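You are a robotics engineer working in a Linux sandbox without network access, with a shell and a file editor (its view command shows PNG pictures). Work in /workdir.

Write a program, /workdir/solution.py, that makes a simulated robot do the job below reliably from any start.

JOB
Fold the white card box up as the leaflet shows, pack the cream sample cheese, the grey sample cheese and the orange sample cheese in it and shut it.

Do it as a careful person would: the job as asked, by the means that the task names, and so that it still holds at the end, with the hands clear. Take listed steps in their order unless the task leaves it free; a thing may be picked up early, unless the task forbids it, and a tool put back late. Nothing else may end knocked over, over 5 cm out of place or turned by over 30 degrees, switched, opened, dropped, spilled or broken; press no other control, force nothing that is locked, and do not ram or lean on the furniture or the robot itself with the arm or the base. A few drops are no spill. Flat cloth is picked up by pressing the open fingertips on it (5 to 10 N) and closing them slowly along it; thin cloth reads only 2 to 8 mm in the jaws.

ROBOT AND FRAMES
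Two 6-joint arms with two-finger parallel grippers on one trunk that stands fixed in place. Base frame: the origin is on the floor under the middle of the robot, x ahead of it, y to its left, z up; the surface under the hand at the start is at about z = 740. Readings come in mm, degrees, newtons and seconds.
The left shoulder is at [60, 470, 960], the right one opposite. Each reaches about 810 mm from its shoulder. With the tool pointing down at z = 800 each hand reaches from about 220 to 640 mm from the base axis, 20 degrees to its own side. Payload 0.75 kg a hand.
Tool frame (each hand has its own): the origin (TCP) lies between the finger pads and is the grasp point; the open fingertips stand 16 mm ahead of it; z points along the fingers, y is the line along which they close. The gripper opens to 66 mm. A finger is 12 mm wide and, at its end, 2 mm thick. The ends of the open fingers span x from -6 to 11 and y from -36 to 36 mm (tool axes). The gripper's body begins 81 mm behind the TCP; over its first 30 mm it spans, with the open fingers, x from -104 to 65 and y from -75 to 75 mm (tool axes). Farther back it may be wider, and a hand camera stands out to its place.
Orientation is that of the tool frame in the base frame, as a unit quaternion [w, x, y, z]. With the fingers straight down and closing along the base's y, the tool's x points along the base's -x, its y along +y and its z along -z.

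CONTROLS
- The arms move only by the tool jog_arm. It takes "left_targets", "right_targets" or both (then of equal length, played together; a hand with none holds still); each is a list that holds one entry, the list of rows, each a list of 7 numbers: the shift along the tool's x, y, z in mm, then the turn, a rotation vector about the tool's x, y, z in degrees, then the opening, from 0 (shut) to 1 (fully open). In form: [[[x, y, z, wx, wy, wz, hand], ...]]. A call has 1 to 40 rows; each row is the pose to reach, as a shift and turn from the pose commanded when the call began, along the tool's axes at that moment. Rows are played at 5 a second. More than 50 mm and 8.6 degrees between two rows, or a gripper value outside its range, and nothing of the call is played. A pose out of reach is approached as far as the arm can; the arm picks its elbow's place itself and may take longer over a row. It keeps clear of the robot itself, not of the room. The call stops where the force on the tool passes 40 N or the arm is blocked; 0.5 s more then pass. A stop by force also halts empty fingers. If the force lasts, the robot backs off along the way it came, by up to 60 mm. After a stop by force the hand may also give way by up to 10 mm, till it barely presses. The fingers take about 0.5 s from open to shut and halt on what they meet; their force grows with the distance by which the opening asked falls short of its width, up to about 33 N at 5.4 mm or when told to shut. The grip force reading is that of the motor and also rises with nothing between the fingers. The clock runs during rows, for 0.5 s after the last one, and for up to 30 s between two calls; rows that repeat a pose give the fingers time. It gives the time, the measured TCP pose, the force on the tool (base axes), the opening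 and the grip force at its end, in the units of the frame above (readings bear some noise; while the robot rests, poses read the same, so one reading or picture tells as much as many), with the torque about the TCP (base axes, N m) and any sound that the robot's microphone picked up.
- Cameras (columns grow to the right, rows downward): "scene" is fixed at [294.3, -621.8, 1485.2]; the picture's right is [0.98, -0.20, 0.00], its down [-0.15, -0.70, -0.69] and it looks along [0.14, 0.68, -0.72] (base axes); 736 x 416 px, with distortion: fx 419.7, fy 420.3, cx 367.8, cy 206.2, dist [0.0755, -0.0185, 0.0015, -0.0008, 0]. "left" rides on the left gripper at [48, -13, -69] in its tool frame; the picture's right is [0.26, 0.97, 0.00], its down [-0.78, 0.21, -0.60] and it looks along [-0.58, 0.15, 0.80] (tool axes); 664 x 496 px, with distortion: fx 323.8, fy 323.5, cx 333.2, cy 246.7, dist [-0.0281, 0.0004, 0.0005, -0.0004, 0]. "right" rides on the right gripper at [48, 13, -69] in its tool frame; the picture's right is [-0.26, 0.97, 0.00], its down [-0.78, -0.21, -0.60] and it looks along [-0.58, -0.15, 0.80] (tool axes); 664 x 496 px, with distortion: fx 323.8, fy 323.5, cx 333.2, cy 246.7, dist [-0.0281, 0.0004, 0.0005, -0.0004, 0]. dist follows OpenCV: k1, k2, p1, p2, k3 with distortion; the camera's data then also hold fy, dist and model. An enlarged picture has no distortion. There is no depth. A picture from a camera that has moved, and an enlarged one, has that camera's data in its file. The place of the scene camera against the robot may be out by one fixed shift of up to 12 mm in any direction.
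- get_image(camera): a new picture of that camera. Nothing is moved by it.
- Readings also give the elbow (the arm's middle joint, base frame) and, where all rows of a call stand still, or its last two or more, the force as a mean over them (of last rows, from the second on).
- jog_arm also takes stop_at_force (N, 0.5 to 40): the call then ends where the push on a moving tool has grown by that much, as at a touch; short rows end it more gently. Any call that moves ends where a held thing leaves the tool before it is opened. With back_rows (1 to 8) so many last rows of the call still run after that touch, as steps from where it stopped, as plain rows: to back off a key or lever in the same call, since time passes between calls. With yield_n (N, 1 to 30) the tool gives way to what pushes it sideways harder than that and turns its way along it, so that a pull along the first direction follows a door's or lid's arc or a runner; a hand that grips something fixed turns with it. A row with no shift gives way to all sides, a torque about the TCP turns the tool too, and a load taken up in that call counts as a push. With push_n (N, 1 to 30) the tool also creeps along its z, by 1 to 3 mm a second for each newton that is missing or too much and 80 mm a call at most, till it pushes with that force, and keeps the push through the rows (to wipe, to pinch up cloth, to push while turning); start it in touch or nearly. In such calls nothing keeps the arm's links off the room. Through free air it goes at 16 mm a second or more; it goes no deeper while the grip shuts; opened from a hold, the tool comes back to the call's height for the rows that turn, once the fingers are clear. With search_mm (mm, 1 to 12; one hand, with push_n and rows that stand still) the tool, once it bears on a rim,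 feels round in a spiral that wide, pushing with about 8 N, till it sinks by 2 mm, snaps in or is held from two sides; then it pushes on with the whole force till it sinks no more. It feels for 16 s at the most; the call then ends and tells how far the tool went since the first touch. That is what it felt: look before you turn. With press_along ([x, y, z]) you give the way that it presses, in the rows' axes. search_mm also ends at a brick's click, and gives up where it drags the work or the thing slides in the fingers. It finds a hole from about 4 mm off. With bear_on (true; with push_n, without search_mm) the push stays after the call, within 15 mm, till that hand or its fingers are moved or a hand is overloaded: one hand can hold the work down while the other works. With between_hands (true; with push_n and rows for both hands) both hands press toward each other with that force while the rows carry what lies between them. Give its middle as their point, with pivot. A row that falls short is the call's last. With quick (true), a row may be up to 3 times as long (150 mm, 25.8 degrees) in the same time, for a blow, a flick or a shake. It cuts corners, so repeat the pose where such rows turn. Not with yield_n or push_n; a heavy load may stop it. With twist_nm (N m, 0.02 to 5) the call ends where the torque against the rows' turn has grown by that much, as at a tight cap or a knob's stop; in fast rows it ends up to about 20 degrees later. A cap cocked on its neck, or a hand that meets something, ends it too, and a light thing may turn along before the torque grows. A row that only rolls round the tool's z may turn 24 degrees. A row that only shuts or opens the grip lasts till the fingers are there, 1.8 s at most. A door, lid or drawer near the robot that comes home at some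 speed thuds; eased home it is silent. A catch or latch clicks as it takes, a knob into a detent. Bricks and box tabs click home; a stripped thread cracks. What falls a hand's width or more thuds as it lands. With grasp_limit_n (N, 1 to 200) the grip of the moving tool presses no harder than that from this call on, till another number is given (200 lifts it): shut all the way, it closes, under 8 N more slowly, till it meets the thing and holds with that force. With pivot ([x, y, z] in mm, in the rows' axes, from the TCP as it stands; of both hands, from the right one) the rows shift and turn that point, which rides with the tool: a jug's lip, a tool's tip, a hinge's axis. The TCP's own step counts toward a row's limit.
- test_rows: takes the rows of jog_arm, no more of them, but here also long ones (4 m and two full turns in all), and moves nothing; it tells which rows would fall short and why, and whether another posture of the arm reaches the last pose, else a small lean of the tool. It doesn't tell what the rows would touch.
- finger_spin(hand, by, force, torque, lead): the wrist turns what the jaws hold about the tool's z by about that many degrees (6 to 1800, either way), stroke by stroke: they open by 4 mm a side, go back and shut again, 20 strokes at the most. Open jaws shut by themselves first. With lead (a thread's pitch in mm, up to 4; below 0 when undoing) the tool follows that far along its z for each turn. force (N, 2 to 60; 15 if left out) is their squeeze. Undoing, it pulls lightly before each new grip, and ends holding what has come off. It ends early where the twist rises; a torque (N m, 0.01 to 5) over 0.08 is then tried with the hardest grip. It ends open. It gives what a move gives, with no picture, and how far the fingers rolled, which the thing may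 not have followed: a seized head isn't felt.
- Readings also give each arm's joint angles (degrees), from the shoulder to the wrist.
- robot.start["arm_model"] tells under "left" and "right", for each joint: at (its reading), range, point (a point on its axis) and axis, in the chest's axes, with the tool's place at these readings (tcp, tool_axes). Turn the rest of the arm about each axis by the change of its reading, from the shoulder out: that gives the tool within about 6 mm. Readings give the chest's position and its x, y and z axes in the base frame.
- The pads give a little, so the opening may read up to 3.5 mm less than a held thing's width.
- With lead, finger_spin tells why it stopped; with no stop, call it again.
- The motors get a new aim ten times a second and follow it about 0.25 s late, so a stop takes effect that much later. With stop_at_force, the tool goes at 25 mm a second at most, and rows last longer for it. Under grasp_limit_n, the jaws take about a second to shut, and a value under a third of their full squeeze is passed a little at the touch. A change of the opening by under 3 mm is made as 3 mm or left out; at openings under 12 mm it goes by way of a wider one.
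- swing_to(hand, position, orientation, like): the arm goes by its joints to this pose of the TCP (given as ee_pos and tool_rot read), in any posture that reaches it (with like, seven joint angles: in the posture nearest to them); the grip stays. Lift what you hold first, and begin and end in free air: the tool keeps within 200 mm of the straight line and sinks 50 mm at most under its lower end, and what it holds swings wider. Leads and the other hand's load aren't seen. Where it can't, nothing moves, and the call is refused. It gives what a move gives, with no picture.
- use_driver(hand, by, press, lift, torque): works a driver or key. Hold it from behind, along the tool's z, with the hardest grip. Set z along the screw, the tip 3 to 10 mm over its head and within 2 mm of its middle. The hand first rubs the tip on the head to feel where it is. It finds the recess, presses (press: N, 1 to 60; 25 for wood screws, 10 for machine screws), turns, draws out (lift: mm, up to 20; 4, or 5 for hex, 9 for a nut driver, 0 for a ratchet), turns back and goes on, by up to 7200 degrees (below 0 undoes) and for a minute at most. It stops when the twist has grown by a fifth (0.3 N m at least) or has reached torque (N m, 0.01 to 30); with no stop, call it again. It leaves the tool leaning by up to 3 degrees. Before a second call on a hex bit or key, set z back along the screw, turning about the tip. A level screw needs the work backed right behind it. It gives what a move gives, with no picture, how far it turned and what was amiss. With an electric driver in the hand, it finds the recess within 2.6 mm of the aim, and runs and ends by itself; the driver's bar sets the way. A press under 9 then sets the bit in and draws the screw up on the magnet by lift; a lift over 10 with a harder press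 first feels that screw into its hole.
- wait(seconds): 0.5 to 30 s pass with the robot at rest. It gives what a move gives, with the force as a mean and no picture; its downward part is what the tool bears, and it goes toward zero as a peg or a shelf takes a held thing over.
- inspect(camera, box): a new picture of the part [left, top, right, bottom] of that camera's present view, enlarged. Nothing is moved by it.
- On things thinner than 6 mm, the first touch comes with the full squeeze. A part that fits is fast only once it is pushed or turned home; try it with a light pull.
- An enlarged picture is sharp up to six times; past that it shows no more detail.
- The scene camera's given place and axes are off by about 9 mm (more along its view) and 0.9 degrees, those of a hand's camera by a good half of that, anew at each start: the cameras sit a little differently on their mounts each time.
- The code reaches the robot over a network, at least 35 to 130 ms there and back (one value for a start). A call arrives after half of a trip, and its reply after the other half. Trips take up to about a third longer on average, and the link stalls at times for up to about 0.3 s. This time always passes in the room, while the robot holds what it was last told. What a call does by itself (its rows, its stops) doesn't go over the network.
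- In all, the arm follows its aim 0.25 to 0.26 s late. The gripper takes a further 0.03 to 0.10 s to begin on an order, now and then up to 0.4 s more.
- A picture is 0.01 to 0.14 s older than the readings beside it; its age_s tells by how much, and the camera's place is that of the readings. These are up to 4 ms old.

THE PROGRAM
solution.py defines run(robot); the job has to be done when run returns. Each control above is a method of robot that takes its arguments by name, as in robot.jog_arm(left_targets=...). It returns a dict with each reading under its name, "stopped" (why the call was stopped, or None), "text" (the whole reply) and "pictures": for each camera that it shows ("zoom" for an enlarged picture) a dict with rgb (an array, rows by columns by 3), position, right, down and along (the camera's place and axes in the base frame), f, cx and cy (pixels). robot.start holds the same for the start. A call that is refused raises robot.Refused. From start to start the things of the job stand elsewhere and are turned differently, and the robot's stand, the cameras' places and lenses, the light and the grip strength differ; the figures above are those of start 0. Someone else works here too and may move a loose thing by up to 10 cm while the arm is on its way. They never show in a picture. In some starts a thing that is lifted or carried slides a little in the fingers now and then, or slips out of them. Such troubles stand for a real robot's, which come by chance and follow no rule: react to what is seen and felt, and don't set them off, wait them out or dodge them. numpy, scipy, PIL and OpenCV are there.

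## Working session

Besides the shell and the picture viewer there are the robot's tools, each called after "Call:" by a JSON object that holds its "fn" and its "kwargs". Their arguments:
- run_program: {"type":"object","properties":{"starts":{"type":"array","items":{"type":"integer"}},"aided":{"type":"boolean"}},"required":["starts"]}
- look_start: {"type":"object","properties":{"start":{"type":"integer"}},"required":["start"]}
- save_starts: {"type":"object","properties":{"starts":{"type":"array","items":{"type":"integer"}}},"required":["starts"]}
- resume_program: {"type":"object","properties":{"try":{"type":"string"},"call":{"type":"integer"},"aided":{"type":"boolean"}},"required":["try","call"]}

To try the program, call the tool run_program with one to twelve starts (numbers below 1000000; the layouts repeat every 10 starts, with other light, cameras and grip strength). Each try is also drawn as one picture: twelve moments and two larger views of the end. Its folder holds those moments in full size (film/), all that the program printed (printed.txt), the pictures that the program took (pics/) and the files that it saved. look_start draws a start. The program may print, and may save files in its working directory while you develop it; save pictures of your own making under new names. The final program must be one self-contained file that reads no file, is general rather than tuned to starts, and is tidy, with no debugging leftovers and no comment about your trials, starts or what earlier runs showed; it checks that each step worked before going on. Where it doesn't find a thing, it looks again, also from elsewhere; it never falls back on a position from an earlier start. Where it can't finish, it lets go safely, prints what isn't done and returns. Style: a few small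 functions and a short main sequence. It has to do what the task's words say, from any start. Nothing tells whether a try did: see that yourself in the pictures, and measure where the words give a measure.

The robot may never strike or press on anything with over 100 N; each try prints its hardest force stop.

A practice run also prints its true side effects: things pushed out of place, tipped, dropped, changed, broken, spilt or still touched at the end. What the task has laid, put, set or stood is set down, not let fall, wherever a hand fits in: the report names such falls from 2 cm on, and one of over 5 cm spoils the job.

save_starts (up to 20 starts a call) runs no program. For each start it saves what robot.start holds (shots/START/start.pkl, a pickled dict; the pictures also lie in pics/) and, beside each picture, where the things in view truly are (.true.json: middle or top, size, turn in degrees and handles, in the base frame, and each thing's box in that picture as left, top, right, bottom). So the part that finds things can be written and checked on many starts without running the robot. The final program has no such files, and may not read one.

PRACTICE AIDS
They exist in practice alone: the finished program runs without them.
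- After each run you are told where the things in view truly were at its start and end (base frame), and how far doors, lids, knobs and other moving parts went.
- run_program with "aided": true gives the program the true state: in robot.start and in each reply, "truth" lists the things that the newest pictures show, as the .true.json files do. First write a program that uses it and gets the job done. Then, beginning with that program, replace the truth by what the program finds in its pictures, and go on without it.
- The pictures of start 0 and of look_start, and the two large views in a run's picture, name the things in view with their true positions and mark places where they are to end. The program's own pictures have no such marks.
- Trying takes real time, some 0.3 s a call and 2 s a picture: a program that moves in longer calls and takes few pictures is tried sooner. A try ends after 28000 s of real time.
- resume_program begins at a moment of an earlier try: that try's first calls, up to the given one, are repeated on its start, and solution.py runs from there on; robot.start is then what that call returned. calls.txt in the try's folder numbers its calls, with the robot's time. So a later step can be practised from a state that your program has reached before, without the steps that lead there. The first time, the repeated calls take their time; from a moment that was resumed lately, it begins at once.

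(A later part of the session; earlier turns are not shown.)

```bash
cd /workdir && sed -n '540,585p' runs/078_start413/calls.txt | cut -c1-220; cat dev/g.py
```

```text
540 1202.7 s jog_arm
541 1202.8 s inspect
542 1206.6 s jog_arm
543 1207.4 s swing_to
544 1208.2 s swing_to
545 1219.0 s jog_arm
546 1219.0 s get_image
547 1221.4 s jog_arm
548 1221.4 s get_image
549 1225.7 s jog_arm
550 1228.9 s jog_arm
551 1230.9 s jog_arm
552 1232.3 s jog_arm
553 1233.8 s jog_arm
554 1239.2 s jog_arm
555 1239.3 s get_image
556 1239.4 s get_image
557 1242.2 s jog_arm
558 1242.3 s get_image
559 1242.4 s get_image
560 1250.0 s jog_arm
561 1250.1 s inspect
562 1253.9 s jog_arm
563 1254.7 s swing_to
564 1255.5 s swing_to
565 1267.5 s jog_arm
566 1267.8 s get_image
567 1270.5 s jog_arm
568 1270.6 s get_image
569 1271.7 s jog_arm
570 1271.8 s get_image
571 1272.7 s jog_arm
572 1272.7 s get_image
573 1276.9 s jog_arm
574 1281.5 s jog_arm
575 1283.5 s jog_arm
576 1284.8 s jog_arm
577 1286.4 s jog_arm
578 1291.8 s jog_arm
579 1291.9 s get_image
580 1292.0 s get_image
581 1295.1 s jog_arm
582 1295.2 s get_image
583 1295.3 s get_image
584 1302.9 s jog_arm
585 1303.0 s inspect
import sys
from PIL import Image, ImageDraw
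d=sys.argv[1]; names=sys.argv[2:]
W,H=443,331; n=3
out=Image.new("RGB",(W*n,H*((len(names)+n-1)//n)))
for k,p in enumerate(names):
    im=Image.open(f"runs/{d}/pics/{p}.png").convert("RGB").resize((W,H))
    ImageDraw.Draw(im).text((3,3),p,fill=(255,255,0))
    out.paste(im,((k%n)*W,(k//n)*H))
out.save("v/a.png")
```

```bash
cd /workdir && python dev/g.py 078_start413 543_zoom 553_left 562_left 565_left 568_zoom 573_left 577_left 588_left 591_zoom && ls runs/078_start413; grep -n "Hitch" -B25 -A12 solution.py | sed -n 1,120p
```

```text
calls.txt
film
film.png
pics
printed.txt
solution.py
558-
559-    def scene_view(self, middle, radius):
560-        """The scene camera's enlarged picture of what lies within radius mm of a point."""
561-        whole = View("scene", self.robot.start["pictures"]["scene"])
562-        ring = [middle + radius * np.array([np.cos(a), np.sin(a), 0]) for a in np.arange(0, 6.3, 0.5)]
563-        pixels, size = whole.project(self.state, np.array(ring)), whole.rgb.shape[1::-1]
564-        low, high = np.clip(pixels.min(0), 0, np.subtract(size, 20)), np.clip(pixels.max(0), 20, size)
565-        return self.view("scene", [int(v) for v in (*low, *high)])
566-
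567-
568-def let_go(rig):
569-    """Open both hands and lift them clear of the table; the one that pins the card goes last."""
570-    for side in sorted(SIDES, key=lambda side: -apply(rig.pose(side), 16 * Z)[2]):
571-        for _ in range(3):
572-            with suppress(Failed, rig.robot.Refused):
573-                rig.rise(side)
574-                break
575-
576-
577-@contextmanager
578-def one_try(rig):
579-    """Whatever goes wrong in here ends with the hands clear, ready for another try."""
580-    try:
581-        yield
582-    except (Failed, rig.robot.Refused) as why:
583:        print("Hitch:", why)
584-        let_go(rig)
585-
586-
587-# ---------------------------------------------------------------- finding the box, calibrating on it
588-
589-OUTWARD = {"left": 1, "right": -1}
590-BOX_LOOSE = [30, 30, 0, 0, 0, 10]
591-ARM_SPREAD = [1.5, 1.5, 1.5, 2.5, 2, 2.5, 1.5, 1.5, 1.5]
592-CAMERA_SPREAD = [6, 6, 6, 0.6, 0.6, 0.6, 0.4]
593-
594-
595-def box_middle(state):
```

View /workdir/v/a.png

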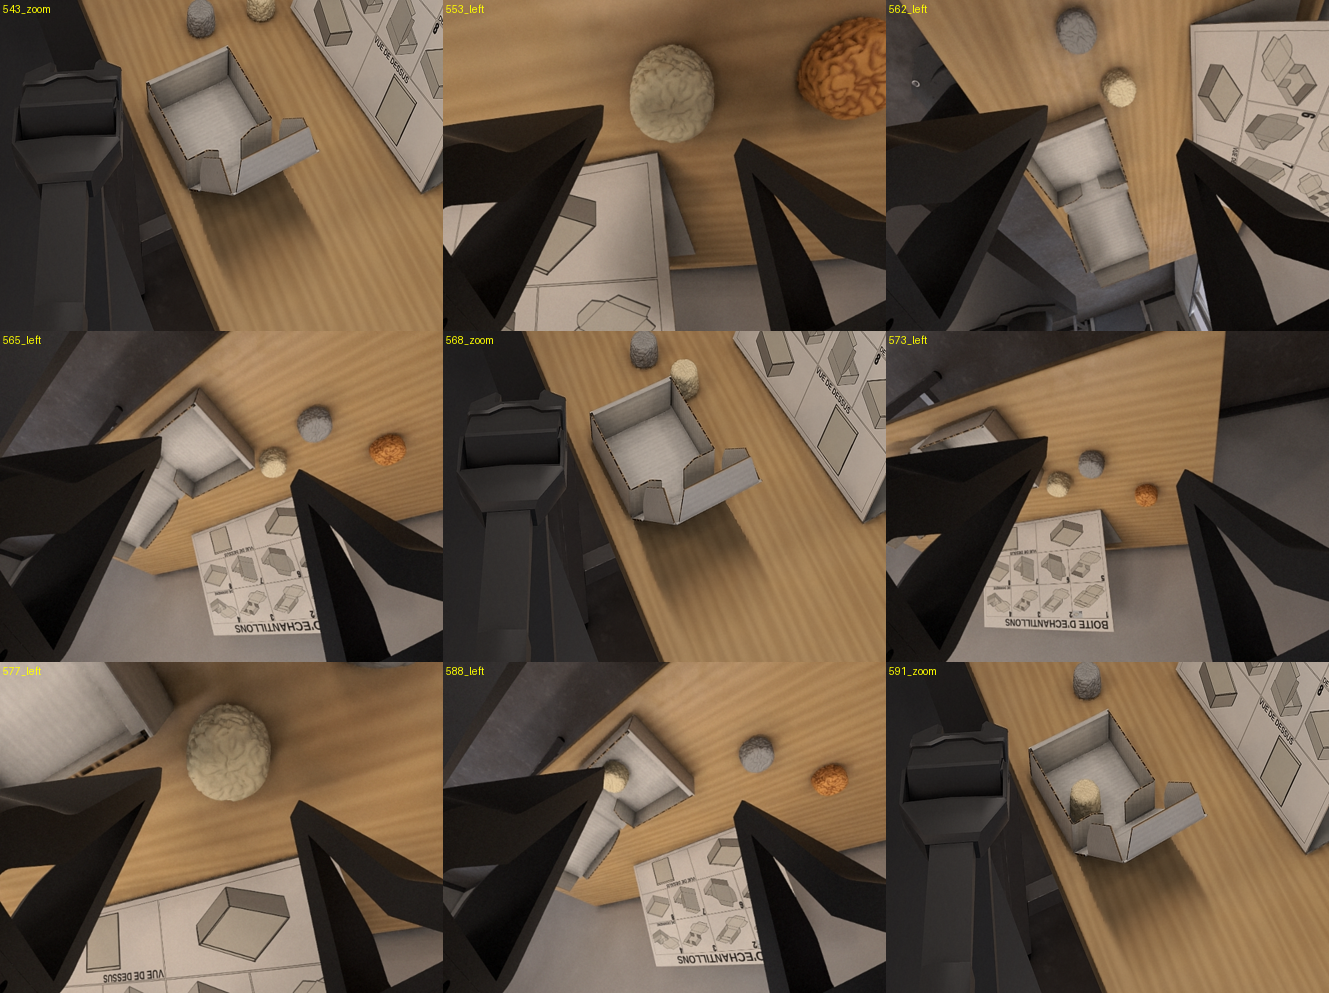

